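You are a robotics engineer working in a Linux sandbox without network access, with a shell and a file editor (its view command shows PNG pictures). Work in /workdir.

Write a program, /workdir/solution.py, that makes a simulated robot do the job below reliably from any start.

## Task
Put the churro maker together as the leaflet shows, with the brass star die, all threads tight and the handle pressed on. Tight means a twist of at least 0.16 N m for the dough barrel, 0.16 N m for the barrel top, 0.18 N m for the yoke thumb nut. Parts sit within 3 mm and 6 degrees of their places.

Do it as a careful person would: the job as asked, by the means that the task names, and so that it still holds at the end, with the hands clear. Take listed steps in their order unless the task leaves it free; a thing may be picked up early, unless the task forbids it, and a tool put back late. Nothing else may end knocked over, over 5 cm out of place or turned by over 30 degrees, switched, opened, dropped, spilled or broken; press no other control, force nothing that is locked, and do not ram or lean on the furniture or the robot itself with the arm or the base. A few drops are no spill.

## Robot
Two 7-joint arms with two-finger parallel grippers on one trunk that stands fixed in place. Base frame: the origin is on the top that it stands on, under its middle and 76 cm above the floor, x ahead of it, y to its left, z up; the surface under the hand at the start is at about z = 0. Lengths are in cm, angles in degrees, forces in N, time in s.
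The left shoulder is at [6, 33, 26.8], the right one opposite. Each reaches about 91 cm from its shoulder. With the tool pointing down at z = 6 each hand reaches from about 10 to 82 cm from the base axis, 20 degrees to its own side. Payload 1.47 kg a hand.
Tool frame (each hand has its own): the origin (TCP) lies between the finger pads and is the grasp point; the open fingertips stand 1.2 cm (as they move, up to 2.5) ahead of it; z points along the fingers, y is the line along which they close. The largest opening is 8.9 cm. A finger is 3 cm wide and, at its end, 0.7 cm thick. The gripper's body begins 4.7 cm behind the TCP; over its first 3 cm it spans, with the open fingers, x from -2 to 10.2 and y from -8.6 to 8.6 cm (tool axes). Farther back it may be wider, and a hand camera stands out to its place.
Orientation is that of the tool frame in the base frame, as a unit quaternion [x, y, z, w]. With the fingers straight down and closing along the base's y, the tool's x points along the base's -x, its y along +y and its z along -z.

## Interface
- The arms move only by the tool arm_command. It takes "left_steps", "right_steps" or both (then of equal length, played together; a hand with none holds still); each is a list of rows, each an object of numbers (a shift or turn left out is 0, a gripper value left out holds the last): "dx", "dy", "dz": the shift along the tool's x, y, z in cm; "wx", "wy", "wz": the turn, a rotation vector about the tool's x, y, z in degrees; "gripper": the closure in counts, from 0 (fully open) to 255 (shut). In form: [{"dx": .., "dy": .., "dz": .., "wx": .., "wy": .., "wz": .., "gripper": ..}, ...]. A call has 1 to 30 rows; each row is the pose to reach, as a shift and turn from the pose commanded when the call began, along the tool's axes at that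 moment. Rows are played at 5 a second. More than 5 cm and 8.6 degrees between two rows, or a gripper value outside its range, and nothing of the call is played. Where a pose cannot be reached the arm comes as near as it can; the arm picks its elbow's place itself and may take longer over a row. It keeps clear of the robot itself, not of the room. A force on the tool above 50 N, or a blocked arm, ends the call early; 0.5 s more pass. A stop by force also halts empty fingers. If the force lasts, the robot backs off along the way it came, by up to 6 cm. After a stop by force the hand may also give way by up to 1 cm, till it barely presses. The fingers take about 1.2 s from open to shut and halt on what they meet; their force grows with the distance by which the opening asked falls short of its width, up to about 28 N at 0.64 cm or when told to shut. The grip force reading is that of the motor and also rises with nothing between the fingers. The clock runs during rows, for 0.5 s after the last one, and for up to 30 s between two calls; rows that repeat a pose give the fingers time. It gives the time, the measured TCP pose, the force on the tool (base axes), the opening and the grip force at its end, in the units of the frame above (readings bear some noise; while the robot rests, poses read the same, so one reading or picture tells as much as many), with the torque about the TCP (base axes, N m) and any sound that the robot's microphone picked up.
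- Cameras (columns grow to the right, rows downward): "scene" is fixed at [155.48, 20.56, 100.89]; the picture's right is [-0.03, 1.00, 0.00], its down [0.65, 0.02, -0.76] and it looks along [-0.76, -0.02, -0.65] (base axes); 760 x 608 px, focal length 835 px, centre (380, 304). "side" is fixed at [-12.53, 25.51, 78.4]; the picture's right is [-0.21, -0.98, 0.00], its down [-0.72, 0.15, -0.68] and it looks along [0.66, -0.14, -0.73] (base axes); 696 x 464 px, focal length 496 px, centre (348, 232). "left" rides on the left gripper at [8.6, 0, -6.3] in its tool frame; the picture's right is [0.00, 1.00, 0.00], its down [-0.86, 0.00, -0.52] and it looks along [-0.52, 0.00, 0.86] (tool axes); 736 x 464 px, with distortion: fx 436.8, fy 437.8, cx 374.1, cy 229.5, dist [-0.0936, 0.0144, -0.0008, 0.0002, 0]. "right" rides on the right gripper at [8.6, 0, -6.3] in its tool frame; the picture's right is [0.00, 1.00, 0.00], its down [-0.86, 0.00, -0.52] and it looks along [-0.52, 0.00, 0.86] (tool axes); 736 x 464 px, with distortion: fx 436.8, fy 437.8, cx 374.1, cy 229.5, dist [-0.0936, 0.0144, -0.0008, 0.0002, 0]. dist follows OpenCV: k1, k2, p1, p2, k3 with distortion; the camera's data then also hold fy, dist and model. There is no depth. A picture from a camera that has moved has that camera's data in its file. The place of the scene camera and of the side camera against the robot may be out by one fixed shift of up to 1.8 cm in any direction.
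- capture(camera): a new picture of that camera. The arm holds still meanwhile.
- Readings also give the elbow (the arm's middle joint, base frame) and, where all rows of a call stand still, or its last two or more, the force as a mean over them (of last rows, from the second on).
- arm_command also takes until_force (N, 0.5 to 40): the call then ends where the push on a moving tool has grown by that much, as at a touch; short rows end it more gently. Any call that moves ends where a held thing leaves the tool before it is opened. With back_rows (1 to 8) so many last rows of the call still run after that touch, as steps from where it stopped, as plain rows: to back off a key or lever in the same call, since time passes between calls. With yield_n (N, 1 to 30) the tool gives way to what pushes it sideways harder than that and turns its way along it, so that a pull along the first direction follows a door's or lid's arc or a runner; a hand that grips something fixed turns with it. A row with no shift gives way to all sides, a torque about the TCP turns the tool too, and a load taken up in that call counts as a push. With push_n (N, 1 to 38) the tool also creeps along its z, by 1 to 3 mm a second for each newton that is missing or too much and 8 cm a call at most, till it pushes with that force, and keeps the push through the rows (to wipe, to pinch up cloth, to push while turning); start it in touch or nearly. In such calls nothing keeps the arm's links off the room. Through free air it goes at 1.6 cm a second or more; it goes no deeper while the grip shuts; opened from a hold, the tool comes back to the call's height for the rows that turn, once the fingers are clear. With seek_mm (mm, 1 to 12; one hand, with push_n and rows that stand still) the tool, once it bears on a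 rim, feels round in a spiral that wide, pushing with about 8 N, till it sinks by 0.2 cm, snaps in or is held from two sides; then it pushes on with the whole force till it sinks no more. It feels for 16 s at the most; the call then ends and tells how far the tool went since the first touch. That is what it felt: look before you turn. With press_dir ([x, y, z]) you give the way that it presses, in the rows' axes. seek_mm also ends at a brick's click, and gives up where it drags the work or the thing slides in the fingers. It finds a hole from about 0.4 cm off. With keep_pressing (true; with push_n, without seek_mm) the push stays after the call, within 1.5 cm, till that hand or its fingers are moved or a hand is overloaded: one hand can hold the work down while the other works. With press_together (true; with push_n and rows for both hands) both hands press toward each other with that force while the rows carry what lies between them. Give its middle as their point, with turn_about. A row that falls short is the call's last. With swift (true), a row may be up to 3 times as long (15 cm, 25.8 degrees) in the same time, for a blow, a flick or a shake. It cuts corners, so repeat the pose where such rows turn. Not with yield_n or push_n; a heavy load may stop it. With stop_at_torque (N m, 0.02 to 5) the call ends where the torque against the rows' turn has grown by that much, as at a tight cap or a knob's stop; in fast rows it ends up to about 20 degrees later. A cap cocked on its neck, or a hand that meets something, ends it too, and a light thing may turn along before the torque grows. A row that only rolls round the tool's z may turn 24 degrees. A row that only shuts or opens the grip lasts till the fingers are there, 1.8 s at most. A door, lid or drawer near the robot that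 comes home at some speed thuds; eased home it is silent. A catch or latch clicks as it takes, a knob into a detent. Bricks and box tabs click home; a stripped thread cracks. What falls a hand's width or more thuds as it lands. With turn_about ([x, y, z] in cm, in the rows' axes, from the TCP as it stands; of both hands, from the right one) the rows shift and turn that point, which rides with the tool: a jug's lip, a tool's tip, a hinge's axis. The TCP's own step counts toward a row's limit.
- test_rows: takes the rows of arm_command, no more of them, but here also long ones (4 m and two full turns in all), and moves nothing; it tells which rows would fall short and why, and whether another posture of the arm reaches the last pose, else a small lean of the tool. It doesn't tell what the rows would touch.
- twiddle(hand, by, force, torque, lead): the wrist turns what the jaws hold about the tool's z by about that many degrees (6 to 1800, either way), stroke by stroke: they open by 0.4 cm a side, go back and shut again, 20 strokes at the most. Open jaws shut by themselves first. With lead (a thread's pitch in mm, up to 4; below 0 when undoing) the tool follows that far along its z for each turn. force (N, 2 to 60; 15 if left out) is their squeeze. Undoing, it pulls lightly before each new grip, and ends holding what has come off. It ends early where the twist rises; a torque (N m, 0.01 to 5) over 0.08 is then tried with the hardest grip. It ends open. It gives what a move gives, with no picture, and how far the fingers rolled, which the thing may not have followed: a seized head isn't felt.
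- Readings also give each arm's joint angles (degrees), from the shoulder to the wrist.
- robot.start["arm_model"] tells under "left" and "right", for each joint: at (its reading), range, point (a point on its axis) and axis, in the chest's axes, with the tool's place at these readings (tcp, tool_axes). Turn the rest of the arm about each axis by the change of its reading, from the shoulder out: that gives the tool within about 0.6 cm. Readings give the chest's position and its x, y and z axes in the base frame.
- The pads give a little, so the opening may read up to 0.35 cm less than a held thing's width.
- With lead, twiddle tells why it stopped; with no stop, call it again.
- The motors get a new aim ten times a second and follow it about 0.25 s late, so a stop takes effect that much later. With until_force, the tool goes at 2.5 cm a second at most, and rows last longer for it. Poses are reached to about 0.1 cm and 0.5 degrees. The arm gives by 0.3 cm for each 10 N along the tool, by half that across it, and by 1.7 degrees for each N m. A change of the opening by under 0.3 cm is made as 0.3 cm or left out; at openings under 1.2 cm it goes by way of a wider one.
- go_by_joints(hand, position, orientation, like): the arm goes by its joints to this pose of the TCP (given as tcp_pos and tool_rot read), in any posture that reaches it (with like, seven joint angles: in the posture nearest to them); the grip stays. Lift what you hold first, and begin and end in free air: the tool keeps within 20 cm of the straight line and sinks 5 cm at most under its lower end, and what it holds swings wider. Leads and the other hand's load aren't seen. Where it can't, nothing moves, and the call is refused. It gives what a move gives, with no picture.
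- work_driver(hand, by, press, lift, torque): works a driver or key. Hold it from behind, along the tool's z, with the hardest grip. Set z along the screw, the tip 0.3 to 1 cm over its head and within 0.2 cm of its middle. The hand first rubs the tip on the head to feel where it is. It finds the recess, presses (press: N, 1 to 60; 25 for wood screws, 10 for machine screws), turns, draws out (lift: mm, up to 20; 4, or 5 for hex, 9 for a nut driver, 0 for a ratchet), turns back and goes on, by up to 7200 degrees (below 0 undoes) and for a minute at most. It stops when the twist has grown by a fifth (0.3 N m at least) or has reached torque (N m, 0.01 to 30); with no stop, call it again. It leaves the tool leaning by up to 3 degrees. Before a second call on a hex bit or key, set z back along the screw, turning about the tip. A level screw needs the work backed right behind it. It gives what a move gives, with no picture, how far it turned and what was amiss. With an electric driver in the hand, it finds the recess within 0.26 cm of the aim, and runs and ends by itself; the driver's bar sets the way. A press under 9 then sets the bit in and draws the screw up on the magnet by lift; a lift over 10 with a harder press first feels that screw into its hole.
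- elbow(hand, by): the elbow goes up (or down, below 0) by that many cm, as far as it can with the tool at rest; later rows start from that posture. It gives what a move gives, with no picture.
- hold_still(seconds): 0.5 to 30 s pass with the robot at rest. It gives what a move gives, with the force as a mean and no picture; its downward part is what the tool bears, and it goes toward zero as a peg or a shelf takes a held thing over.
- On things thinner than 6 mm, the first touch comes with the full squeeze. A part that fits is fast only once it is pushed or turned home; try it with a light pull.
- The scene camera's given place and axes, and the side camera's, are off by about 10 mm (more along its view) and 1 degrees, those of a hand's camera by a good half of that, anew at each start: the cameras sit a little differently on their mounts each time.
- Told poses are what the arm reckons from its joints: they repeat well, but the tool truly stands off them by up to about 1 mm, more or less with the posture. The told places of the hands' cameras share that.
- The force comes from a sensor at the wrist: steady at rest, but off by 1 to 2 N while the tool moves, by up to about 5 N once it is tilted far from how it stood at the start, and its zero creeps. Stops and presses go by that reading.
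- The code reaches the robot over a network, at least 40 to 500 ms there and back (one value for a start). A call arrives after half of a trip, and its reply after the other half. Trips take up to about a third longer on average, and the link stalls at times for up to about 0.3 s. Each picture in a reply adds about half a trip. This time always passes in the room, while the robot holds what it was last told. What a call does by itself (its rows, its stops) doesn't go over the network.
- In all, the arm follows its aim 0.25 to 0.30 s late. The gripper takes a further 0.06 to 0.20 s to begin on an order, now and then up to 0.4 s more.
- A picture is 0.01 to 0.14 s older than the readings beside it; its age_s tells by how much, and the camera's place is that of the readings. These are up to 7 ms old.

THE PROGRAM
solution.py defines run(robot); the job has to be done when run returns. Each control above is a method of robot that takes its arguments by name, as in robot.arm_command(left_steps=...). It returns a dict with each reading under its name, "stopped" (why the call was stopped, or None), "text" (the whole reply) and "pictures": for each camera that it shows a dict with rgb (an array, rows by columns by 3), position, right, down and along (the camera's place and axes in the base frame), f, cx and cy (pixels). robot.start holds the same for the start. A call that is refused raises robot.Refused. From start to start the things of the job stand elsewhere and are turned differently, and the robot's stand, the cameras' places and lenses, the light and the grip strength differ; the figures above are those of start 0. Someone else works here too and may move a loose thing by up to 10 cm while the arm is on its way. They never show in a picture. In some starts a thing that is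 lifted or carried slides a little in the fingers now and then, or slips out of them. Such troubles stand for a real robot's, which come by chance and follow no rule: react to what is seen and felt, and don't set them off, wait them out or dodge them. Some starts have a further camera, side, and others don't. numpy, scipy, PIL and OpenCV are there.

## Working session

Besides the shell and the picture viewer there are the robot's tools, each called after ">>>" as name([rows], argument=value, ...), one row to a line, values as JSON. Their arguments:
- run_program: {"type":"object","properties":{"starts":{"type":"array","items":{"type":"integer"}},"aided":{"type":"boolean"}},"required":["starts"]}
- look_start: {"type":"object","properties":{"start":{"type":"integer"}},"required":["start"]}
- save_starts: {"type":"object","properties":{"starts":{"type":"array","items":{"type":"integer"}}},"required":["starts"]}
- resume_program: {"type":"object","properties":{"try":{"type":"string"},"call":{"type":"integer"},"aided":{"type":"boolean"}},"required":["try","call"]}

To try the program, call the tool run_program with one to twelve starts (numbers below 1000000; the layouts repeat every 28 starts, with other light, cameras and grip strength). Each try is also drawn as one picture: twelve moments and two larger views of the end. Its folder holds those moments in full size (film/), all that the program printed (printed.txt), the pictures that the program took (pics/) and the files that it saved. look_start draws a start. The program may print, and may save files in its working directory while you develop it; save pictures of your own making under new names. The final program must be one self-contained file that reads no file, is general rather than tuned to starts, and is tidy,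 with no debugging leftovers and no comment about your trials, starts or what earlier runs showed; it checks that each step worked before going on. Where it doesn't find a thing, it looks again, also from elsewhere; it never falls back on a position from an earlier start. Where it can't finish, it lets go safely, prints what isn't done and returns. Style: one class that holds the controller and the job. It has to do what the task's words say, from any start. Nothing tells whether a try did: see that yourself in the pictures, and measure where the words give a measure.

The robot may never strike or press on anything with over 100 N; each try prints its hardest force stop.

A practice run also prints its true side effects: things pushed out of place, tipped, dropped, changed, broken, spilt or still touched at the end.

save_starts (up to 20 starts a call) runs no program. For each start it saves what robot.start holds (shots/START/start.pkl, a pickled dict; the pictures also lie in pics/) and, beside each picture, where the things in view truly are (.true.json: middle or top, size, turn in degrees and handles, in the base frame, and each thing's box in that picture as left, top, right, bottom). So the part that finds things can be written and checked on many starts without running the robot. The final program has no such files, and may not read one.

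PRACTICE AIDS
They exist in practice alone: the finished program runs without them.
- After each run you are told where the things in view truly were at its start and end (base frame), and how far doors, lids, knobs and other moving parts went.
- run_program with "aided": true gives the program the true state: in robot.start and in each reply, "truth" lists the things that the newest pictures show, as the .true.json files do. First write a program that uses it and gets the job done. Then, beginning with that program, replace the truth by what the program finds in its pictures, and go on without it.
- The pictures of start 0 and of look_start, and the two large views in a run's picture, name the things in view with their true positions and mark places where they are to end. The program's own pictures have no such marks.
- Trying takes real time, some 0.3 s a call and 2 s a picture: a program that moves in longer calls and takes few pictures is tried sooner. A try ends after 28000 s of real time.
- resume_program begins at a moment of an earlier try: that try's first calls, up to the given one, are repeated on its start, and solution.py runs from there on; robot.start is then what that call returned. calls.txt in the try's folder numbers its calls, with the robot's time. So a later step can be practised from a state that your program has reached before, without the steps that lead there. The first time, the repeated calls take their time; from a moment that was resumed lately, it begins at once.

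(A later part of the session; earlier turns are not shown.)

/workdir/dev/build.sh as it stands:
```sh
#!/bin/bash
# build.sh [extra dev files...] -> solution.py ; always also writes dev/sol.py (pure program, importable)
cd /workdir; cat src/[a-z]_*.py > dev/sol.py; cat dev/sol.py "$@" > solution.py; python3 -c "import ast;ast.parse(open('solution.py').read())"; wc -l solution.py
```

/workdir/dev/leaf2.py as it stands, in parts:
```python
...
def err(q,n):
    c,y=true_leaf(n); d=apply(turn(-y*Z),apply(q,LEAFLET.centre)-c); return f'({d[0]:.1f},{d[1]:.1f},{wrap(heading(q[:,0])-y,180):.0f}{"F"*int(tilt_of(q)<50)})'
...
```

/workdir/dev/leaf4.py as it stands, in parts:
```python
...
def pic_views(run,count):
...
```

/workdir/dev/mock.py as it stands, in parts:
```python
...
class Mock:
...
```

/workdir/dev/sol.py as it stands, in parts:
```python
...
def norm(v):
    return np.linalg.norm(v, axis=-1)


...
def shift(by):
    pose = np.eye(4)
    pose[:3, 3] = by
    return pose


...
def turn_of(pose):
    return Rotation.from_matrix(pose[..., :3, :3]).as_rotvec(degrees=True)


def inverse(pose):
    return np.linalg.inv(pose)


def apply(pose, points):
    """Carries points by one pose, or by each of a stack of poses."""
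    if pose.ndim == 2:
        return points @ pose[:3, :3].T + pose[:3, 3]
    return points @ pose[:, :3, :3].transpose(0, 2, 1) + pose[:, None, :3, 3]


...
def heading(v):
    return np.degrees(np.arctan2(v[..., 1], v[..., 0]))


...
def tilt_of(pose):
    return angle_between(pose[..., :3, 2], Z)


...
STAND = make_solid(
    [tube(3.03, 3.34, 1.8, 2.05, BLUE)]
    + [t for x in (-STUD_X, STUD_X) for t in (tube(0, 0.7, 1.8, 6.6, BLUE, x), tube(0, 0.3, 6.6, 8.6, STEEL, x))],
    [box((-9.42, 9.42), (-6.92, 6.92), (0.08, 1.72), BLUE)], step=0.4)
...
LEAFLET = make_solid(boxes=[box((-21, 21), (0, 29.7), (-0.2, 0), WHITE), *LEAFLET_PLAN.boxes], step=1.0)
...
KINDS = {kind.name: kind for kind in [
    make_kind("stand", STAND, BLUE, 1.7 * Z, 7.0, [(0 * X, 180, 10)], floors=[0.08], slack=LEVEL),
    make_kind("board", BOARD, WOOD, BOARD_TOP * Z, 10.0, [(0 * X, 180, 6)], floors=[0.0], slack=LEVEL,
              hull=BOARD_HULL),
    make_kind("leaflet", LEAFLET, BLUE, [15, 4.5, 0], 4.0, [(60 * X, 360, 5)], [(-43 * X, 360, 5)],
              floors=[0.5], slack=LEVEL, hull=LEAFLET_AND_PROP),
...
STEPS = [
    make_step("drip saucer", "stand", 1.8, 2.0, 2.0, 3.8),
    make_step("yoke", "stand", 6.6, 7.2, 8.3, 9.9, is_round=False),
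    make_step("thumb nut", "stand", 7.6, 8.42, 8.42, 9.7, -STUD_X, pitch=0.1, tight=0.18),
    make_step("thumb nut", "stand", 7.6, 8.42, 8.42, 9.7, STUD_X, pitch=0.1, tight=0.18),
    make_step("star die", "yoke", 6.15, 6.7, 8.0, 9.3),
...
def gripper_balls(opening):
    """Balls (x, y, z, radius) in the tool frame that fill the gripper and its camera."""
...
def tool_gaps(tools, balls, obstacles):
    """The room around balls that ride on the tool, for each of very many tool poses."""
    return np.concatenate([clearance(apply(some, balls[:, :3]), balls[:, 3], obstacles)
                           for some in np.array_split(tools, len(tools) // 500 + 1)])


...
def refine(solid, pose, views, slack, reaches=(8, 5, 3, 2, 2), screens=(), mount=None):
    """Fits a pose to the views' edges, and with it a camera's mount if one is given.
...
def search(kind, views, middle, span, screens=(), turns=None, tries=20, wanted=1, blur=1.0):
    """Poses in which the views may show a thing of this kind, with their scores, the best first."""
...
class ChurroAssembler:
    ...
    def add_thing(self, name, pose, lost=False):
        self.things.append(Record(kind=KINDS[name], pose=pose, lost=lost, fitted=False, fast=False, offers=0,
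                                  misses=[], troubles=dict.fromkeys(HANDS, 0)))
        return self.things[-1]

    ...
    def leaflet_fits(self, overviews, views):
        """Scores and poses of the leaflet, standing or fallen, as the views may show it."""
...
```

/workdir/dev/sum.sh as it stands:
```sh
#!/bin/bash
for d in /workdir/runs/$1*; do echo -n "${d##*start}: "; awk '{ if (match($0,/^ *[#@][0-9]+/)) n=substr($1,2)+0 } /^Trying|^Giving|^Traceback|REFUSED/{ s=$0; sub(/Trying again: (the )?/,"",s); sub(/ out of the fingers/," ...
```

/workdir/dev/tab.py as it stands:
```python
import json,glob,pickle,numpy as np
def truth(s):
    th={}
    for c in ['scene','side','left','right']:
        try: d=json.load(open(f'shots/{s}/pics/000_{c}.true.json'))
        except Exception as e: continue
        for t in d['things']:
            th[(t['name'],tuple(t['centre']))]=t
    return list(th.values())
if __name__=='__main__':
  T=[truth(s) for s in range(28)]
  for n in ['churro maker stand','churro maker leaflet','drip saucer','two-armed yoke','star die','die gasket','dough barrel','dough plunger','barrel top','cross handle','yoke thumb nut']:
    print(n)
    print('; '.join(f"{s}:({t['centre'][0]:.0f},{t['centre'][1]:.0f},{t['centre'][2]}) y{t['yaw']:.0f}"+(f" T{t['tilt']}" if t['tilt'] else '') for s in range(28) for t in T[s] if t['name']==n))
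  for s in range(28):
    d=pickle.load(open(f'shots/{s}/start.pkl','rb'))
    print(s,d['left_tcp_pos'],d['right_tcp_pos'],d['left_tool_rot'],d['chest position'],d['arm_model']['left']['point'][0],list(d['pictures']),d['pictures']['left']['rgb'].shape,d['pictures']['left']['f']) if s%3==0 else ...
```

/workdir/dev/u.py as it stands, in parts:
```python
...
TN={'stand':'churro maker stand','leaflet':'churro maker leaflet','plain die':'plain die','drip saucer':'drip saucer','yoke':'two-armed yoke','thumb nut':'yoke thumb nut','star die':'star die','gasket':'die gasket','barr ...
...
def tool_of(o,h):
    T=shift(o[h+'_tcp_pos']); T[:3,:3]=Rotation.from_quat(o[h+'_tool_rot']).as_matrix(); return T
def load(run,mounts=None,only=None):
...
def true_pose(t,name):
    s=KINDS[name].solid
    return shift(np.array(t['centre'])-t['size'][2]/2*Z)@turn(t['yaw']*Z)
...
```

>>> run_program(starts=[465,467,472,473,474,475,479,492,493,495,497,500], aided=true)

```text
start 465: the program ran to its end; ended at 1366 s after 685 calls; force stops 0; side effects: none; picture: runs/041_start465/film.png
truly, at the start (base frame, cm): churro maker stand middle [51.4, 12.1, 4.4], turned 35.0 degrees; drip saucer middle [34.4, 3.5, 1.7], turned 39.0 degrees; two-armed yoke middle [20.4, 5.7, 1.8], turned -130.0 degrees; star die middle [33.8, -13.7, 2.5], turned -142.0 degrees; die gasket middle [26.6, -2.7, 1.9], turned 39.0 degrees; dough plunger middle [65.4, 32.6, 8.2], turned 133.0 degrees; yoke thumb nut middle [73.7, 19.6, 2.0], turned 107.0 degrees; yoke thumb nut middle [75.1, 48.4, 1.2], turned 126.0 degrees; dough barrel middle [79.1, 34.8, 3.5], turned 42.0 degrees; barrel top middle [82.8, 26.6, 2.0], turned 59.0 degrees; cross handle middle [76.1, 41.4, 2.0],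 turned -156.0 degrees; plain die middle [40.7, -4.3, 2.6], turned 39.0 degrees; churro die board middle [29.9, 1.2, 1.2], turned 39.0 degrees; churro maker leaflet middle [35.4, 48.9, 13.3], turned 40.0 degrees
truly, at the end (base frame, cm): churro maker stand middle [51.4, 12.1, 4.4], turned 35.0 degrees; drip saucer middle [51.4, 12.1, 2.6], turned 75.0 degrees; two-armed yoke middle [51.4, 12.1, 7.5], turned 35.0 degrees; star die middle [51.4, 12.0, 7.7], turned -139.0 degrees; die gasket middle [51.4, 12.0, 9.2], turned 64.0 degrees; dough plunger middle [51.4, 12.1, 16.8], turned 49.0 degrees; yoke thumb nut middle [46.3, 8.6, 8.7], turned 141.0 degrees; yoke thumb nut middle [56.5, 15.7, 8.7], turned -114.0 degrees; dough barrel middle [51.4, 12.1, 13.2], turned -179.0 degrees; barrel top middle [51.4, 12.1, 18.8], turned 41.0 degrees; cross handle middle [51.4, 12.1, 24.0], turned 36.0 degrees; churro maker leaflet middle [35.4, 48.9, 13.3], turned 40.0 degrees
Trying again: the barrel slipped out of the fingers.
END sim 1366 real 1837 cpu 199 calls 685

start 467: the program ran to its end; ended at 95 s after 40 calls; force stops 0; side effects: none; picture: runs/041_start467/film.png
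truly, at the start (base frame, cm): churro maker stand middle [46.3, -1.0, 4.4], turned 35.0 degrees; drip saucer middle [22.4, 4.2, 1.6], turned -98.0 degrees; two-armed yoke middle [21.7, -8.0, 1.8], turned 35.0 degrees; star die middle [28.4, -22.3, 2.5], turned 110.0 degrees; die gasket middle [22.5, -17.8, 1.9], turned 35.0 degrees; dough plunger middle [79.4, 23.2, 2.3], turned 80.0 degrees; yoke thumb nut middle [69.7, -0.3, 2.0], turned -36.0 degrees; yoke thumb nut middle [83.3, 9.5, 2.0], turned 166.0 degrees; barrel top middle [79.9, 20.4, 1.8], turned 4.0 degrees; cross handle middle [71.3, 13.1, 2.0], turned 46.0 degrees; plain die middle [36.4, -20.2, 2.6], turned 35.0 degrees; churro die board middle [26.0, -14.1, 1.2], turned 35.0 degrees
truly, at the end (base frame, cm): churro maker stand middle [46.3, -1.0, 4.4], turned 35.0 degrees; drip saucer middle [22.4, 4.2, 1.6], turned -98.0 degrees; two-armed yoke middle [21.7, -8.0, 1.8], turned 35.0 degrees; star die middle [28.4, -22.3, 2.5], turned 110.0 degrees; die gasket middle [22.5, -17.8, 1.9], turned 35.0 degrees; dough plunger middle [79.4, 23.2, 2.3], turned 80.0 degrees; yoke thumb nut middle [69.7, -0.3, 2.0], turned -36.0 degrees; yoke thumb nut middle [83.3, 9.5, 2.0], turned 166.0 degrees; barrel top middle [79.9, 20.4, 1.8], turned 4.0 degrees; cross handle middle [71.3, 13.1, 2.0], turned 46.0 degrees; churro maker leaflet middle [58.3, 20.4, 9.0], turned 68.0 degrees
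Giving up: the leaflet isn't found, so the arms can't keep clear of it. Not fitted: drip saucer, yoke, thumb nut, thumb nut, star END sim 95 real 156 cpu 30 calls 40

start 472: the program ran to its end; ended at 1216 s after 638 calls; force stops 0; side effects: none; picture: runs/041_start472/film.png
truly, at the start (base frame, cm): churro maker stand middle [51.3, 31.1, 4.4], turned 64.0 degrees; drip saucer middle [35.4, 15.0, 1.7], turned 56.0 degrees; two-armed yoke middle [19.2, 8.3, 1.8], turned -153.0 degrees; star die middle [31.2, -2.7, 1.6], turned -153.0 degrees; die gasket middle [29.8, 6.8, 1.9], turned 56.0 degrees; dough plunger middle [64.4, 77.0, 1.0], turned -17.0 degrees; yoke thumb nut middle [59.9, 43.6, 2.0], turned -138.0 degrees; yoke thumb nut middle [70.0, 62.7, 1.1], turned -61.0 degrees; dough barrel middle [48.3, 58.4, 3.6], turned -98.0 degrees; barrel top middle [61.2, 53.0, 2.0], turned 128.0 degrees; cross handle middle [67.5, 56.7, 2.0], turned 146.0 degrees; plain die middle [43.7, 9.4, 2.6], turned 56.0 degrees; churro maker leaflet middle [24.0, 58.5, 13.3], turned 50.0 degrees; churro die board middle [31.8, 11.5, 1.2], turned 56.0 degrees; churro barrel board middle [61.1, 54.5, 0.7], turned 56.0 degrees
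truly, at the end (base frame, cm): churro maker stand middle [51.3, 31.1, 4.4], turned 64.0 degrees; drip saucer middle [51.3, 31.1, 2.6], turned 15.0 degrees; two-armed yoke middle [51.2, 31.1, 7.5], turned -117.0 degrees; star die middle [51.2, 31.1, 7.7], turned -90.0 degrees; die gasket middle [51.3, 31.1, 9.2], turned 99.0 degrees; dough plunger middle [51.3, 31.1, 16.8], turned -172.0 degrees; yoke thumb nut middle [48.5, 25.5, 8.7], turned -65.0 degrees; yoke thumb nut middle [54.0, 36.7, 8.7], turned -4.0 degrees; dough barrel middle [51.2, 31.1, 13.2], turned 127.0 degrees; barrel top middle [51.2, 31.1, 18.8], turned -114.0 degrees; cross handle middle [51.3, 31.1, 24.0], turned -116.0 degrees; churro maker leaflet middle [24.0, 58.5, 13.3], turned 50.0 degrees; plain die middle [43.7, 9.4, 2.6], turned 56.0 degrees
END sim 1216 real 1728 cpu 172 calls 638

start 473: the program ran to its end; ended at 1446 s after 714 calls; force stops 0; side effects: none; picture: runs/041_start473/film.png
truly, at the start (base frame, cm): churro maker stand middle [52.0, 0.2, 4.4], turned 77.0 degrees; drip saucer middle [50.9, -19.0, 1.7], turned 77.0 degrees; two-armed yoke middle [33.4, -23.5, 1.8], turned 127.0 degrees; star die middle [61.0, -28.5, 2.5], turned 175.0 degrees; die gasket middle [48.6, -28.7, 1.9], turned 77.0 degrees; dough plunger middle [74.1, 37.9, 7.3], turned -22.0 degrees; yoke thumb nut middle [73.3, 18.2, 2.0], turned -155.0 degrees; yoke thumb nut middle [50.8, 38.6, 2.0], turned -131.0 degrees; dough barrel middle [57.5, 29.6, 3.6], turned -3.0 degrees; barrel top middle [60.5, 41.1, 1.1], turned 160.0 degrees; cross handle middle [70.0, 29.1, 2.0], turned -21.0 degrees; plain die middle [60.6, -21.2, 2.6], turned 77.0 degrees; churro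 die board middle [48.8, -23.6, 1.2], turned 77.0 degrees
truly, at the end (base frame, cm): churro maker stand middle [52.0, 0.2, 4.4], turned 77.0 degrees; drip saucer middle [52.0, 0.2, 2.6], turned 50.0 degrees; two-armed yoke middle [52.0, 0.2, 7.5], turned -103.0 degrees; star die middle [52.1, 0.1, 7.7], turned -128.0 degrees; die gasket middle [52.1, 0.1, 9.2], turned 100.0 degrees; dough plunger middle [52.0, 0.2, 16.8], turned -65.0 degrees; yoke thumb nut middle [50.6, -5.8, 8.7], turned 170.0 degrees; yoke thumb nut middle [53.4, 6.3, 8.7], turned 72.0 degrees; dough barrel middle [52.0, 0.2, 13.2], turned -42.0 degrees; barrel top middle [52.0, 0.2, 18.9], turned 67.0 degrees; cross handle middle [52.0, 0.2, 24.0], turned -103.0 degrees; capper bell middle [10.6, -69.2, 26.5], slid to -0.0 (shut 0.0, open 2.0); capper lever middle [9.9, -72.2, 50.7], turned to -80.0 degrees (shut -80.0, open 20.0); crown capper middle [10.3, -70.7, 18.5], turned 167.0 degrees; churro maker leaflet middle [22.0, 17.2, 13.3], turned 80.0 degrees; unsealed sauce bottle middle [-5.3, -49.2, 10.7], turned 167.0 degrees
truly, parts that move: capper bell slides from 0 (shut) to 20 (open) mm: -0 at the start, -0 to -0 on the way, -0 at the end; capper lever turns from -80 (shut) to 20 (open) degrees: -80 at the start, -80 to -80 on the way, -80 at the end
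Trying again: the yoke has turned in the fingers.
END sim 1446 real 1953 cpu 190 calls 714

start 474: the program ran to its end; ended at 1401 s after 734 calls; force stops 0; side effects: none; picture: runs/041_start474/film.png
truly, at the start (base frame, cm): churro maker stand middle [49.9, 7.4, 4.4], turned 59.0 degrees; drip saucer middle [41.1, -13.4, 1.7], turned 57.0 degrees; two-armed yoke middle [23.8, -16.8, 1.8], turned -97.0 degrees; star die middle [48.3, -27.2, 2.5], turned 0.0 degrees; die gasket middle [35.6, -21.8, 1.9], turned 57.0 degrees; dough plunger middle [69.6, 43.6, 7.3], turned 119.0 degrees; yoke thumb nut middle [73.8, 11.4, 2.0], turned 44.0 degrees; yoke thumb nut middle [79.1, 17.9, 2.0], turned -164.0 degrees; dough barrel middle [52.4, 30.3, 3.5], turned 125.0 degrees; barrel top middle [69.2, 23.8, 2.0], turned 145.0 degrees; cross handle middle [65.6, 36.2, 2.0], turned -54.0 degrees; churro maker leaflet middle [26.5, 32.4, 13.3], turned 58.0 degrees; churro die board middle [37.5, -17.1, 1.2], turned 57.0 degrees; plain die middle [49.5, -18.9, 2.6], turned 57.0 degrees; churro barrel board middle [65.8, 26.6, 0.7], turned 57.0 degrees
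truly, at the end (base frame, cm): churro maker stand middle [49.9, 7.5, 4.4], turned 58.0 degrees; drip saucer middle [49.9, 7.5, 2.6], turned 12.0 degrees; two-armed yoke middle [49.9, 7.5, 7.5], turned -122.0 degrees; star die middle [49.9, 7.5, 7.7], turned 23.0 degrees; die gasket middle [49.9, 7.5, 9.2], turned 85.0 degrees; dough plunger middle [49.9, 7.5, 16.8], turned 46.0 degrees; yoke thumb nut middle [46.7, 2.2, 8.7], turned 22.0 degrees; yoke thumb nut middle [53.1, 12.8, 8.7], turned 175.0 degrees; dough barrel middle [49.9, 7.5, 13.2], turned 94.0 degrees; barrel top middle [49.9, 7.5, 18.8], turned -89.0 degrees; cross handle middle [49.9, 7.5, 24.0], turned 59.0 degrees; churro maker leaflet middle [26.5, 32.4, 13.3], turned 58.0 degrees
Trying again: the barrel isn't where it was.
END sim 1401 real 1865 cpu 174 calls 734

start 475: the program ran to its end; ended at 1579 s after 733 calls; force stops 0; side effects: none; picture: runs/041_start475/film.png
truly, at the start (base frame, cm): churro maker stand middle [46.7, 34.8, 4.4], turned 52.0 degrees; drip saucer middle [35.5, 20.4, 1.7], turned 54.0 degrees; two-armed yoke middle [23.4, 1.4, 0.9], turned 158.0 degrees; star die middle [45.4, 5.2, 1.6], turned 161.0 degrees; die gasket middle [29.6, 12.3, 1.9], turned 54.0 degrees; dough plunger middle [82.6, 69.0, 1.0], turned -2.0 degrees; yoke thumb nut middle [68.7, 45.8, 2.0], turned 60.0 degrees; yoke thumb nut middle [64.9, 57.2, 2.0], turned 2.0 degrees; dough barrel middle [54.9, 63.8, 3.6], turned -5.0 degrees; barrel top middle [58.6, 74.6, 1.9], turned 159.0 degrees; cross handle middle [71.3, 65.4, 1.9], turned -126.0 degrees; plain die middle [43.6, 14.5, 2.6], turned 54.0 degrees; churro die board middle [31.7, 17.0, 1.2], turned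 54.0 degrees; churro maker leaflet middle [23.3, 66.7, 13.3], turned 55.0 degrees; churro barrel board middle [62.3, 59.0, 0.7], turned 54.0 degrees
truly, at the end (base frame, cm): churro maker stand middle [46.8, 34.8, 4.4], turned 52.0 degrees; drip saucer middle [46.8, 34.8, 2.6], turned -164.0 degrees; two-armed yoke middle [46.8, 34.8, 7.5], turned -128.0 degrees; star die middle [46.9, 34.8, 7.7], turned -167.0 degrees; die gasket middle [46.9, 34.8, 9.2], turned 103.0 degrees; dough plunger middle [46.8, 34.8, 16.8], turned 160.0 degrees; yoke thumb nut middle [42.9, 29.9, 8.7], turned 163.0 degrees; yoke thumb nut middle [50.6, 39.7, 8.7], turned 52.0 degrees; dough barrel middle [46.8, 34.8, 13.2], turned 115.0 degrees; barrel top middle [46.8, 34.8, 18.8], turned 117.0 degrees; cross handle middle [46.8, 34.8, 24.0], turned 52.0 degrees; plain die middle [43.6, 14.5, 2.6], turned 54.0 degrees; churro die board middle [31.7, 17.0, 1.2], turned 54.0 degrees
Trying again: the handle slipped out of the fingers.
END sim 1579 real 2106 cpu 256 calls 733

start 479: the program ran to its end; ended at 1137 s after 612 calls; force stops 0; side effects: none; picture: runs/041_start479/film.png
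truly, at the start (base frame, cm): churro maker stand middle [51.5, 16.0, 4.4], turned 36.0 degrees; drip saucer middle [34.0, 1.1, 1.7], turned 36.0 degrees; two-armed yoke middle [16.0, 7.0, 1.8], turned -138.0 degrees; star die middle [22.2, -15.1, 1.6], turned 131.0 degrees; die gasket middle [25.9, -4.7, 1.9], turned 36.0 degrees; dough plunger middle [74.6, 45.7, 7.3], turned 44.0 degrees; yoke thumb nut middle [52.8, 37.5, 1.1], turned -143.0 degrees; yoke thumb nut middle [71.6, 22.7, 2.0], turned -49.0 degrees; dough barrel middle [62.1, 34.9, 6.4], turned 36.0 degrees; barrel top middle [79.3, 29.4, 2.0], turned 162.0 degrees; cross handle middle [86.4, 22.8, 2.0], turned 33.0 degrees; plain die middle [39.9, -7.0, 2.6], turned 36.0 degrees; churro maker leaflet middle [37.4, 45.8, 13.3], turned 33.0 degrees; churro die board middle [29.4, -1.0, 1.2], turned 36.0 degrees
truly, at the end (base frame, cm): churro maker stand middle [51.4, 16.0, 4.4], turned 36.0 degrees; drip saucer middle [51.4, 16.0, 2.6], turned 12.0 degrees; two-armed yoke middle [51.5, 16.0, 7.5], turned -144.0 degrees; star die middle [51.4, 16.1, 7.7], turned 104.0 degrees; die gasket middle [51.5, 16.1, 9.2], turned 60.0 degrees; dough plunger middle [51.6, 16.1, 16.8], turned 5.0 degrees; yoke thumb nut middle [46.4, 12.4, 8.7], turned 153.0 degrees; yoke thumb nut middle [56.4, 19.7, 8.7], turned 37.0 degrees; dough barrel middle [51.5, 16.0, 13.2], turned 22.0 degrees; barrel top middle [51.5, 16.0, 18.8], turned 146.0 degrees; cross handle middle [51.6, 16.1, 24.0], turned -144.0 degrees; churro maker leaflet middle [37.4, 45.8, 13.3], turned 33.0 degrees
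END sim 1137 real 1554 cpu 117 calls 612

start 492: the program ran to its end; ended at 1620 s after 837 calls; force stops 0; side effects: none; picture: runs/041_start492/film.png
truly, at the start (base frame, cm): churro maker stand middle [54.9, 0.3, 4.4], turned 58.0 degrees; drip saucer middle [36.9, -12.1, 1.7], turned 48.0 degrees; two-armed yoke middle [24.3, -25.7, 0.9], turned -43.0 degrees; star die middle [35.5, -23.5, 2.5], turned 38.0 degrees; die gasket middle [30.1, -19.5, 1.9], turned 48.0 degrees; dough plunger middle [86.5, 32.7, 1.1], turned -10.0 degrees; yoke thumb nut middle [81.6, 12.1, 1.1], turned -129.0 degrees; yoke thumb nut middle [71.4, 41.7, 1.1], turned -1.0 degrees; dough barrel middle [57.1, 28.9, 3.6], turned 31.0 degrees; barrel top middle [74.0, 12.6, 2.0], turned 40.0 degrees; cross handle middle [67.9, 18.6, 2.0], turned -109.0 degrees; plain die middle [44.3, -18.8, 2.6], turned 48.0 degrees; churro maker leaflet middle [31.5, 33.4, 13.3], turned 45.0 degrees; churro die board middle [32.8, -15.1, 1.2], turned 48.0 degrees
truly, at the end (base frame, cm): churro maker stand middle [54.9, 0.3, 4.4], turned 58.0 degrees; drip saucer middle [54.9, 0.2, 2.6], turned -46.0 degrees; two-armed yoke middle [55.0, 0.3, 7.5], turned 57.0 degrees; star die middle [55.0, 0.3, 7.7], turned 111.0 degrees; die gasket middle [55.0, 0.3, 9.2], turned 100.0 degrees; dough plunger middle [55.0, 0.3, 16.8], turned 15.0 degrees; yoke thumb nut middle [51.5, -4.9, 8.7], turned 74.0 degrees; yoke thumb nut middle [58.2, 5.6, 8.7], turned 35.0 degrees; dough barrel middle [55.0, 0.3, 13.2], turned -22.0 degrees; barrel top middle [55.0, 0.3, 18.8], turned 163.0 degrees; cross handle middle [55.0, 0.3, 24.0], turned -123.0 degrees; churro maker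 leaflet middle [31.6, 33.3, 13.3], turned 46.0 degrees
END sim 1620 real 2124 cpu 225 calls 837

start 493: the program ran to its end; ended at 1626 s after 731 calls; force stops 0; side effects: none; picture: runs/041_start493/film.png
truly, at the start (base frame, cm): churro maker stand middle [51.4, 12.1, 4.4], turned 35.0 degrees; drip saucer middle [34.4, 3.5, 1.7], turned 39.0 degrees; two-armed yoke middle [20.4, 5.7, 1.8], turned -130.0 degrees; star die middle [33.8, -13.7, 2.5], turned -142.0 degrees; die gasket middle [26.6, -2.7, 1.9], turned 39.0 degrees; dough plunger middle [65.4, 32.6, 8.2], turned 133.0 degrees; yoke thumb nut middle [73.7, 19.6, 2.0], turned 107.0 degrees; yoke thumb nut middle [75.1, 48.4, 1.2], turned 126.0 degrees; dough barrel middle [79.1, 34.8, 3.5], turned 42.0 degrees; barrel top middle [82.8, 26.6, 2.0], turned 59.0 degrees; cross handle middle [76.1, 41.4, 2.0], turned -156.0 degrees; plain die middle [40.7, -4.3, 2.6], turned 39.0 degrees; churro maker leaflet middle [35.5, 48.9, 13.3], turned 40.0 degrees; churro die board middle [29.9, 1.2, 1.2], turned 39.0 degrees
truly, at the end (base frame, cm): churro maker stand middle [51.3, 12.1, 4.4], turned 35.0 degrees; drip saucer middle [51.3, 12.1, 2.6], turned -15.0 degrees; two-armed yoke middle [51.3, 12.1, 7.5], turned -145.0 degrees; star die middle [51.3, 12.1, 7.7], turned 177.0 degrees; die gasket middle [51.3, 12.1, 9.2], turned 68.0 degrees; dough plunger middle [51.3, 12.2, 16.8], turned -176.0 degrees; yoke thumb nut middle [46.2, 8.6, 8.7], turned 8.0 degrees; yoke thumb nut middle [56.4, 15.7, 8.7], turned -22.0 degrees; dough barrel middle [51.3, 12.1, 13.2], turned -117.0 degrees; barrel top middle [51.3, 12.1, 18.9], turned 43.0 degrees; cross handle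 middle [51.3, 12.2, 24.0], turned -145.0 degrees; churro maker leaflet middle [35.5, 48.9, 13.3], turned 40.0 degrees
Trying again: the plunger slipped out of the fingers.
END sim 1626 real 2169 cpu 268 calls 731

start 495: the program ran to its end; ended at 45 s after 26 calls; force stops 0; side effects: none; picture: runs/041_start495/film.png
truly, at the start (base frame, cm): churro maker stand middle [46.3, -1.0, 4.4], turned 35.0 degrees; drip saucer middle [22.4, 4.2, 1.6], turned -98.0 degrees; two-armed yoke middle [21.7, -8.0, 1.8], turned 35.0 degrees; star die middle [28.4, -22.3, 2.5], turned 110.0 degrees; die gasket middle [22.5, -17.8, 1.9], turned 35.0 degrees; dough plunger middle [79.4, 23.2, 2.3], turned 80.0 degrees; yoke thumb nut middle [69.7, -0.3, 2.0], turned -36.0 degrees; yoke thumb nut middle [83.3, 9.5, 2.0], turned 166.0 degrees; barrel top middle [79.9, 20.4, 1.8], turned 4.0 degrees; cross handle middle [71.3, 13.1, 2.0], turned 46.0 degrees; plain die middle [36.4, -20.2, 2.6], turned 35.0 degrees; churro maker leaflet middle [58.3, 20.4, 9.0], turned 68.0 degrees; churro die board middle [26.0, -14.1, 1.2], turned 35.0 degrees; churro barrel board middle [68.5, 15.9, 0.7], turned 35.0 degrees
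truly, at the end (base frame, cm): churro maker stand middle [46.3, -1.0, 4.4], turned 35.0 degrees; drip saucer middle [22.4, 4.2, 1.6], turned -98.0 degrees; two-armed yoke middle [21.7, -8.0, 1.8], turned 35.0 degrees; star die middle [28.4, -22.3, 2.5], turned 110.0 degrees; die gasket middle [22.5, -17.8, 1.9], turned 35.0 degrees; dough plunger middle [79.4, 23.2, 2.3], turned 80.0 degrees; yoke thumb nut middle [69.7, -0.3, 2.0], turned -36.0 degrees; yoke thumb nut middle [83.3, 9.5, 2.0], turned 166.0 degrees; dough barrel middle [64.3, 18.9, 3.6], turned -86.0 degrees; barrel top middle [79.9, 20.4, 1.8], turned 4.0 degrees; cross handle middle [71.3, 13.1, 2.0], turned 46.0 degrees; churro maker leaflet middle [58.3, 20.4, 9.0], turned 68.0 degrees
Giving up: the leaflet lies over the stand. Not fitted: drip saucer, yoke, thumb nut, thumb nut, star die, gasket, barrel, plungerEND sim 45 real 55 cpu 9 calls 26

start 497: the program ran to its end; ended at 1361 s after 681 calls; force stops 0; side effects: none; picture: runs/041_start497/film.png
truly, at the start (base frame, cm): churro maker stand middle [45.2, 32.5, 4.4], turned 64.0 degrees; drip saucer middle [34.5, 13.2, 1.7], turned 54.0 degrees; two-armed yoke middle [20.5, 0.7, 0.9], turned -35.0 degrees; star die middle [17.5, 19.5, 2.5], turned 19.0 degrees; die gasket middle [28.6, 5.2, 1.9], turned 54.0 degrees; dough plunger middle [59.8, 63.6, 8.2], turned 59.0 degrees; yoke thumb nut middle [72.8, 37.8, 1.1], turned 106.0 degrees; yoke thumb nut middle [78.6, 44.2, 1.2], turned 55.0 degrees; dough barrel middle [47.1, 56.8, 3.6], turned 175.0 degrees; barrel top middle [78.1, 55.5, 1.5], turned -165.0 degrees; cross handle middle [63.8, 52.6, 2.0], turned -98.0 degrees; plain die middle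 [42.6, 7.3, 2.6], turned 54.0 degrees; churro die board middle [30.8, 9.8, 1.2], turned 54.0 degrees; churro maker leaflet middle [24.9, 57.1, 13.3], turned 57.0 degrees
truly, at the end (base frame, cm): churro maker stand middle [45.2, 32.5, 4.4], turned 64.0 degrees; drip saucer middle [45.2, 32.5, 2.6], turned 103.0 degrees; two-armed yoke middle [45.2, 32.4, 7.5], turned -116.0 degrees; star die middle [45.2, 32.5, 7.7], turned 66.0 degrees; die gasket middle [45.2, 32.5, 9.2], turned 96.0 degrees; dough plunger middle [45.2, 32.5, 16.8], turned 108.0 degrees; yoke thumb nut middle [42.5, 26.9, 8.7], turned 138.0 degrees; yoke thumb nut middle [47.9, 38.1, 8.7], turned -126.0 degrees; dough barrel middle [45.2, 32.4, 13.2], turned -6.0 degrees; barrel top middle [45.2, 32.4, 18.8], turned 61.0 degrees; cross handle middle [45.2, 32.5, 24.0], turned -116.0 degrees; churro maker leaflet middle [24.9, 57.1, 13.3], turned 57.0 degrees
END sim 1360 real 1778 cpu 146 calls 681

start 500: the program ran to its end; ended at 1347 s after 630 calls; force stops 0; side effects: none; picture: runs/041_start500/film.png
truly, at the start (base frame, cm): churro maker stand middle [51.3, 31.1, 4.4], turned 64.0 degrees; drip saucer middle [35.5, 15.0, 1.7], turned 56.0 degrees; two-armed yoke middle [19.2, 8.3, 1.8], turned -153.0 degrees; star die middle [31.2, -2.7, 1.6], turned -153.0 degrees; die gasket middle [29.8, 6.8, 1.9], turned 56.0 degrees; dough plunger middle [64.4, 77.0, 1.0], turned -17.0 degrees; yoke thumb nut middle [59.9, 43.6, 2.0], turned -138.0 degrees; yoke thumb nut middle [70.0, 62.7, 1.1], turned -61.0 degrees; dough barrel middle [48.4, 58.4, 3.6], turned -98.0 degrees; barrel top middle [61.2, 52.9, 2.0], turned 128.0 degrees; cross handle middle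 [67.5, 56.7, 2.0], turned 146.0 degrees; churro maker leaflet middle [24.0, 58.5, 13.3], turned 50.0 degrees; plain die middle [43.7, 9.4, 2.6], turned 56.0 degrees; churro die board middle [31.8, 11.5, 1.2], turned 56.0 degrees; churro barrel board middle [61.1, 54.4, 0.7], turned 56.0 degrees
truly, at the end (base frame, cm): churro maker stand middle [51.2, 31.0, 4.4], turned 64.0 degrees; drip saucer middle [51.3, 31.0, 2.6], turned -106.0 degrees; two-armed yoke middle [51.3, 31.0, 7.5], turned -116.0 degrees; star die middle [51.3, 31.0, 7.7], turned -179.0 degrees; die gasket middle [51.3, 31.0, 9.2], turned 103.0 degrees; dough plunger middle [51.2, 31.1, 16.8], turned -68.0 degrees; yoke thumb nut middle [48.5, 25.5, 8.7], turned 158.0 degrees; yoke thumb nut middle [54.0, 36.6, 8.7], turned 114.0 degrees; dough barrel middle [51.3, 31.0, 13.2], turned 23.0 degrees; barrel top middle [51.3, 31.0, 18.8], turned -23.0 degrees; cross handle middle [51.2, 31.0, 24.0], turned 64.0 degrees; churro maker leaflet middle [24.0, 58.5, 13.3], turned 50.0 degrees; plain die middle [43.7, 9.4, 2.6], turned 56.0 degrees
END sim 1347 real 1763 cpu 171 calls 630
```

```bash
cd /workdir; cp -r src dev/src_041; cat > dev/knock.py <<'E'
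# knock.py RUNDIRS : bystanders that moved (aided logs), and model overlaps of the body along executed rows
from u import *
for run in sys.argv[1:]:
    run=run[5:]; last={}; n=0; S=None; out=[]; prev=None; tight=[]
    for f in sorted(glob.glob(f'runs/{run}/rec*.pkl')):
        for name,k,o in pickle.load(open(f,'rb')):
            if name=='state': S=k; continue
            n+=name!='start'
            if isinstance(o,str): continue
            cur=STEPS[min(sum(t['fitted'] for t in S['things']),9)].name if S else None
            for t in o.get('truth') or []:
                if 'nut' in t['name'] or t['name'] not in TN.values() and 'board' not in t['name']: continue
                c=np.array(t['centre']); p=last.get(t['name'])
                if p is not None and norm(c-p[0])>.45 and TN.get(cur)!=t['name']: out.append(f"{t['name'][-9:]} {norm(c-p[0]):.1f}cm #{p[1]}-{n} ({cur})")
                last[t['name']]=(c,n)
            if 'left_tcp_pos' in o:
                if name=='arm_command' and S and prev and len(S['things'])>5:
                    h='left' if 'left_steps' in k else 'right'; a,b=tool_of(prev,h),tool_of(o,h)
                    if norm(turn_of(inverse(a)@b))<25:
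                        B=gripper_balls(round(o[h+'_opening'],1)); T=np.linspace(a,b,6)
                        for t in S['things']:
                            if t['kind'] not in (cur,'board','stand','leaflet') and not t['lost'] and not t['fitted']:
                                g=tool_gaps(T,B,[(KINDS[t['kind']].solid,t['pose'])]).min()
                                if g<.25: tight.append(f"#{n} {t['kind']} {g:.1f} ({cur})")
                prev=o
    print(run[9:],'MOVED',out,'TIGHT',tight[:8],flush=True)
E
python3 dev/knock.py runs/041_start4[67]* > /tmp/k1.txt 2>&1 & python3 dev/knock.py runs/041_start49* runs/041_start500 runs/034* runs/035* > /tmp/k2.txt 2>&1; wait; cat /tmp/k1.txt /tmp/k2.txt | grep -v "MOVED \[\] TIGHT \[\]"; dev/sum.sh 041
```

```text
465 MOVED ['gh barrel 0.5cm #123-124 (thumb nut)'] TIGHT []
472 MOVED ['gh barrel 0.9cm #125-126 (thumb nut)', 'gh barrel 1.4cm #126-127 (thumb nut)'] TIGHT []
473 MOVED ['gh barrel 0.5cm #174-175 (thumb nut)', 'gh barrel 2.3cm #175-176 (thumb nut)'] TIGHT []
474 MOVED ['gh barrel 2.7cm #132-133 (thumb nut)'] TIGHT []
493 MOVED ['gh barrel 0.5cm #139-140 (thumb nut)'] TIGHT ['#233 plunger 0.1 (thumb nut)']
500 MOVED ['gh barrel 2.0cm #119-120 (thumb nut)'] TIGHT []
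346 MOVED [] TIGHT ['#198 handle 0.2 (thumb nut)']
437 MOVED [] TIGHT ['#219 plunger 0.2 (thumb nut)']
465: 216 down 240 down 429 down 443 barrel slipped. 451 LOST + (675 snap) 677 press 
467: 38 Giving up: the leaflet isn't found, so the arms can't keep c 
472: 382 down 468 down 489 down (628 snap) 630 press 
473: 53 drip saucer isn't where it was. 110 yoke has turned in the fingers. 117 down 465 down 486 down (703 snap) 706 press 
474: 231   #231 REFUSED go_by_joints it found no way there; nothing m 426 down (447 thud) 447 barrel slipped. 455 LOST 496 down 511 barrel isn't where it was. (724 snap) 726 press 
475: 87 yoke isn't where it was. 101 yoke slipped. 424 down (506 thud) 506 plunger slipped. 527 down 644 handle slipped. 666 down 688 down (722 snap) 725 press 
479: 566 down (602 snap) 604 press 
492: 114 down 184   #184 REFUSED go_by_joints it found no way there; nothing m 192 down 315   #315 REFUSED go_by_joints it found no way there; nothing m 512   #512 REFUSED go_by_joints it found no way there; nothing m 520 down 630   #630 REFUSED go_by_joints it found no way there; nothing m 639 down 660 down 716 down (826 snap) 829 press 
493: 95 yoke slipped. 232 down 253 down 439 down 460 down (541 thud) 541 plunger slipped. 563 down 584 down (720 snap) 723 press 
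495: 24 Giving up: the leaflet lies over the stand.  
497: 99 down 233 down 254 down 439 down 561 down (671 snap) 673 press 
500: 377 down 463 down 484 down (619 snap) 622 press 
```

```bash
cd /workdir && cat > dev/leaf5.py <<'E'
from leaf4 import *
for run in sys.argv[1:]:
    run=run[5:]; O,V,mount=pic_views(run,9); n=int(run.split('start')[1])%28
    st=true_pose([t for t in truth(n) if t['name'].endswith('stand')][0],'stand')
    for v in O:
        for _,p in search(KINDS['stand'],[v],45*X,70,tries=5,blur=1.5):
            if norm((st-p)[:3,3])<7: v.told=shift((st-p)[:3,3])@v.told
    refine(STAND,st,V[:3],[.05,.05,.03,.1,.1,.5],(20,14,10,8,5,3,2,2),mount=mount)
    c=ChurroAssembler(Mock(n)); c.stand=c.add_thing('stand',st); out=[]
    for o in O:
        s,p=max(c.leaflet_fits([o],V[:6]),key=lambda f:f[0]); out+=[round(float(s),2),err(p,n)]
    print(f'{run[9:]}/{n}',*out,flush=True)
E
(python3 dev/leaf5.py runs/036_start* runs/041_start47[23] > /tmp/l1.txt 2>&1 &  python3 dev/leaf5.py $(ls -d runs/037_start* | grep -v 467) runs/041_start47[45] runs/041_start492 > /tmp/l2.txt 2>&1; wait); cat /tmp/l1.txt /tmp/l2.txt; for d in runs/0[234]*; do [ -e $d/pics/000_scene.png ] && [ ! -e $d/pics/000_side.png ] && echo noside $d; done | head
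```

```text
448/0 0.66 (0.8,-2.0,-0) 0.18 (3.9,-41.4,-16)
449/1 0.59 (0.1,-2.2,-2) 0.69 (-0.1,-1.5,-1)
450/2 0.68 (-0.0,-2.3,1) 0.59 (0.1,-2.3,1)
451/3 0.61 (0.8,-2.0,-0) 0.14 (4.3,-16.3,-5)
452/4 0.7 (0.2,-2.1,0) 0.77 (0.2,-2.1,0)
453/5 0.59 (0.6,-2.1,-0) 0.68 (0.3,-2.1,-0)
454/6 0.69 (-0.1,-2.2,0) 0.67 (0.3,-2.2,1)
455/7 0.75 (0.1,-2.3,-0) 0.73 (0.0,-2.1,0)
456/8 0.62 (0.1,-2.3,-0) 0.63 (0.4,-2.2,-0)
457/9 0.63 (0.1,-2.3,-0) 0.67 (0.4,-2.2,-0)
458/10 0.68 (-0.2,-2.2,-0) 0.56 (-0.2,-2.1,-0)
459/11 0.69 (0.3,-2.2,1) 0.75 (0.1,-2.2,1)
472/24 0.63 (1.1,-1.9,0) 0.7 (-0.0,-1.9,0)
473/25 0.64 (0.2,-2.0,1) 0.71 (-0.2,-2.1,-0)
460/12 0.64 (-0.1,-2.0,-0) 0.73 (-0.1,-2.0,-0)
461/13 0.54 (0.3,-2.2,-0) 0.74 (0.0,-2.2,-0)
462/14 0.61 (0.1,-2.1,0) 0.73 (0.1,-2.1,0)
463/15 0.65 (-0.2,-2.1,0) 0.64 (-0.1,-2.1,0)
464/16 0.53 (0.6,-1.0,-1) 0.66 (0.2,-2.1,1)
465/17 0.62 (-0.2,-2.4,0) 0.72 (0.1,-2.3,1)
466/18 0.55 (0.1,-2.0,0) 0.66 (0.1,-2.0,0)
468/20 0.59 (0.1,-2.1,0) 0.68 (0.1,-2.1,0)
469/21 0.71 (0.3,-2.2,0) 0.72 (0.2,-2.2,-0)
470/22 0.66 (0.0,-2.1,0) 0.73 (-0.0,-2.1,-0)
471/23 0.61 (0.7,-1.9,-0) 0.65 (-0.2,-1.8,1)
474/26 0.62 (0.3,-2.4,0) 0.67 (0.3,-2.3,0)
475/27 0.58 (-0.1,-1.8,2) 0.66 (0.4,-2.1,1)
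492/16 0.56 (0.9,-2.0,1) 0.66 (0.2,-2.1,1)
```

```bash
cd /workdir && cat > dev/blind.py <<'E'

_lf=ChurroAssembler.leaflet_fits; _fl=ChurroAssembler.find_leaflet
def _fits(c,O,V):
    F=list(_lf(c,[],V)); s,p=max(F,key=lambda f:f[0],default=(0,np.eye(4)))
    print(len(V),round(float(s),2),apply(p,LEAFLET.centre).round(1),round(heading(p[:,0])),round(tilt_of(p)),end=' | '); return F
def _find(c,O,V): _fl(c,O,V); raise LookupError('test over')
ChurroAssembler.leaflet_fits=_fits; ChurroAssembler.find_leaflet=_find; del STEPS[1:]
E
dev/build.sh dev/blind.py
```

```text
1866 solution.py
```

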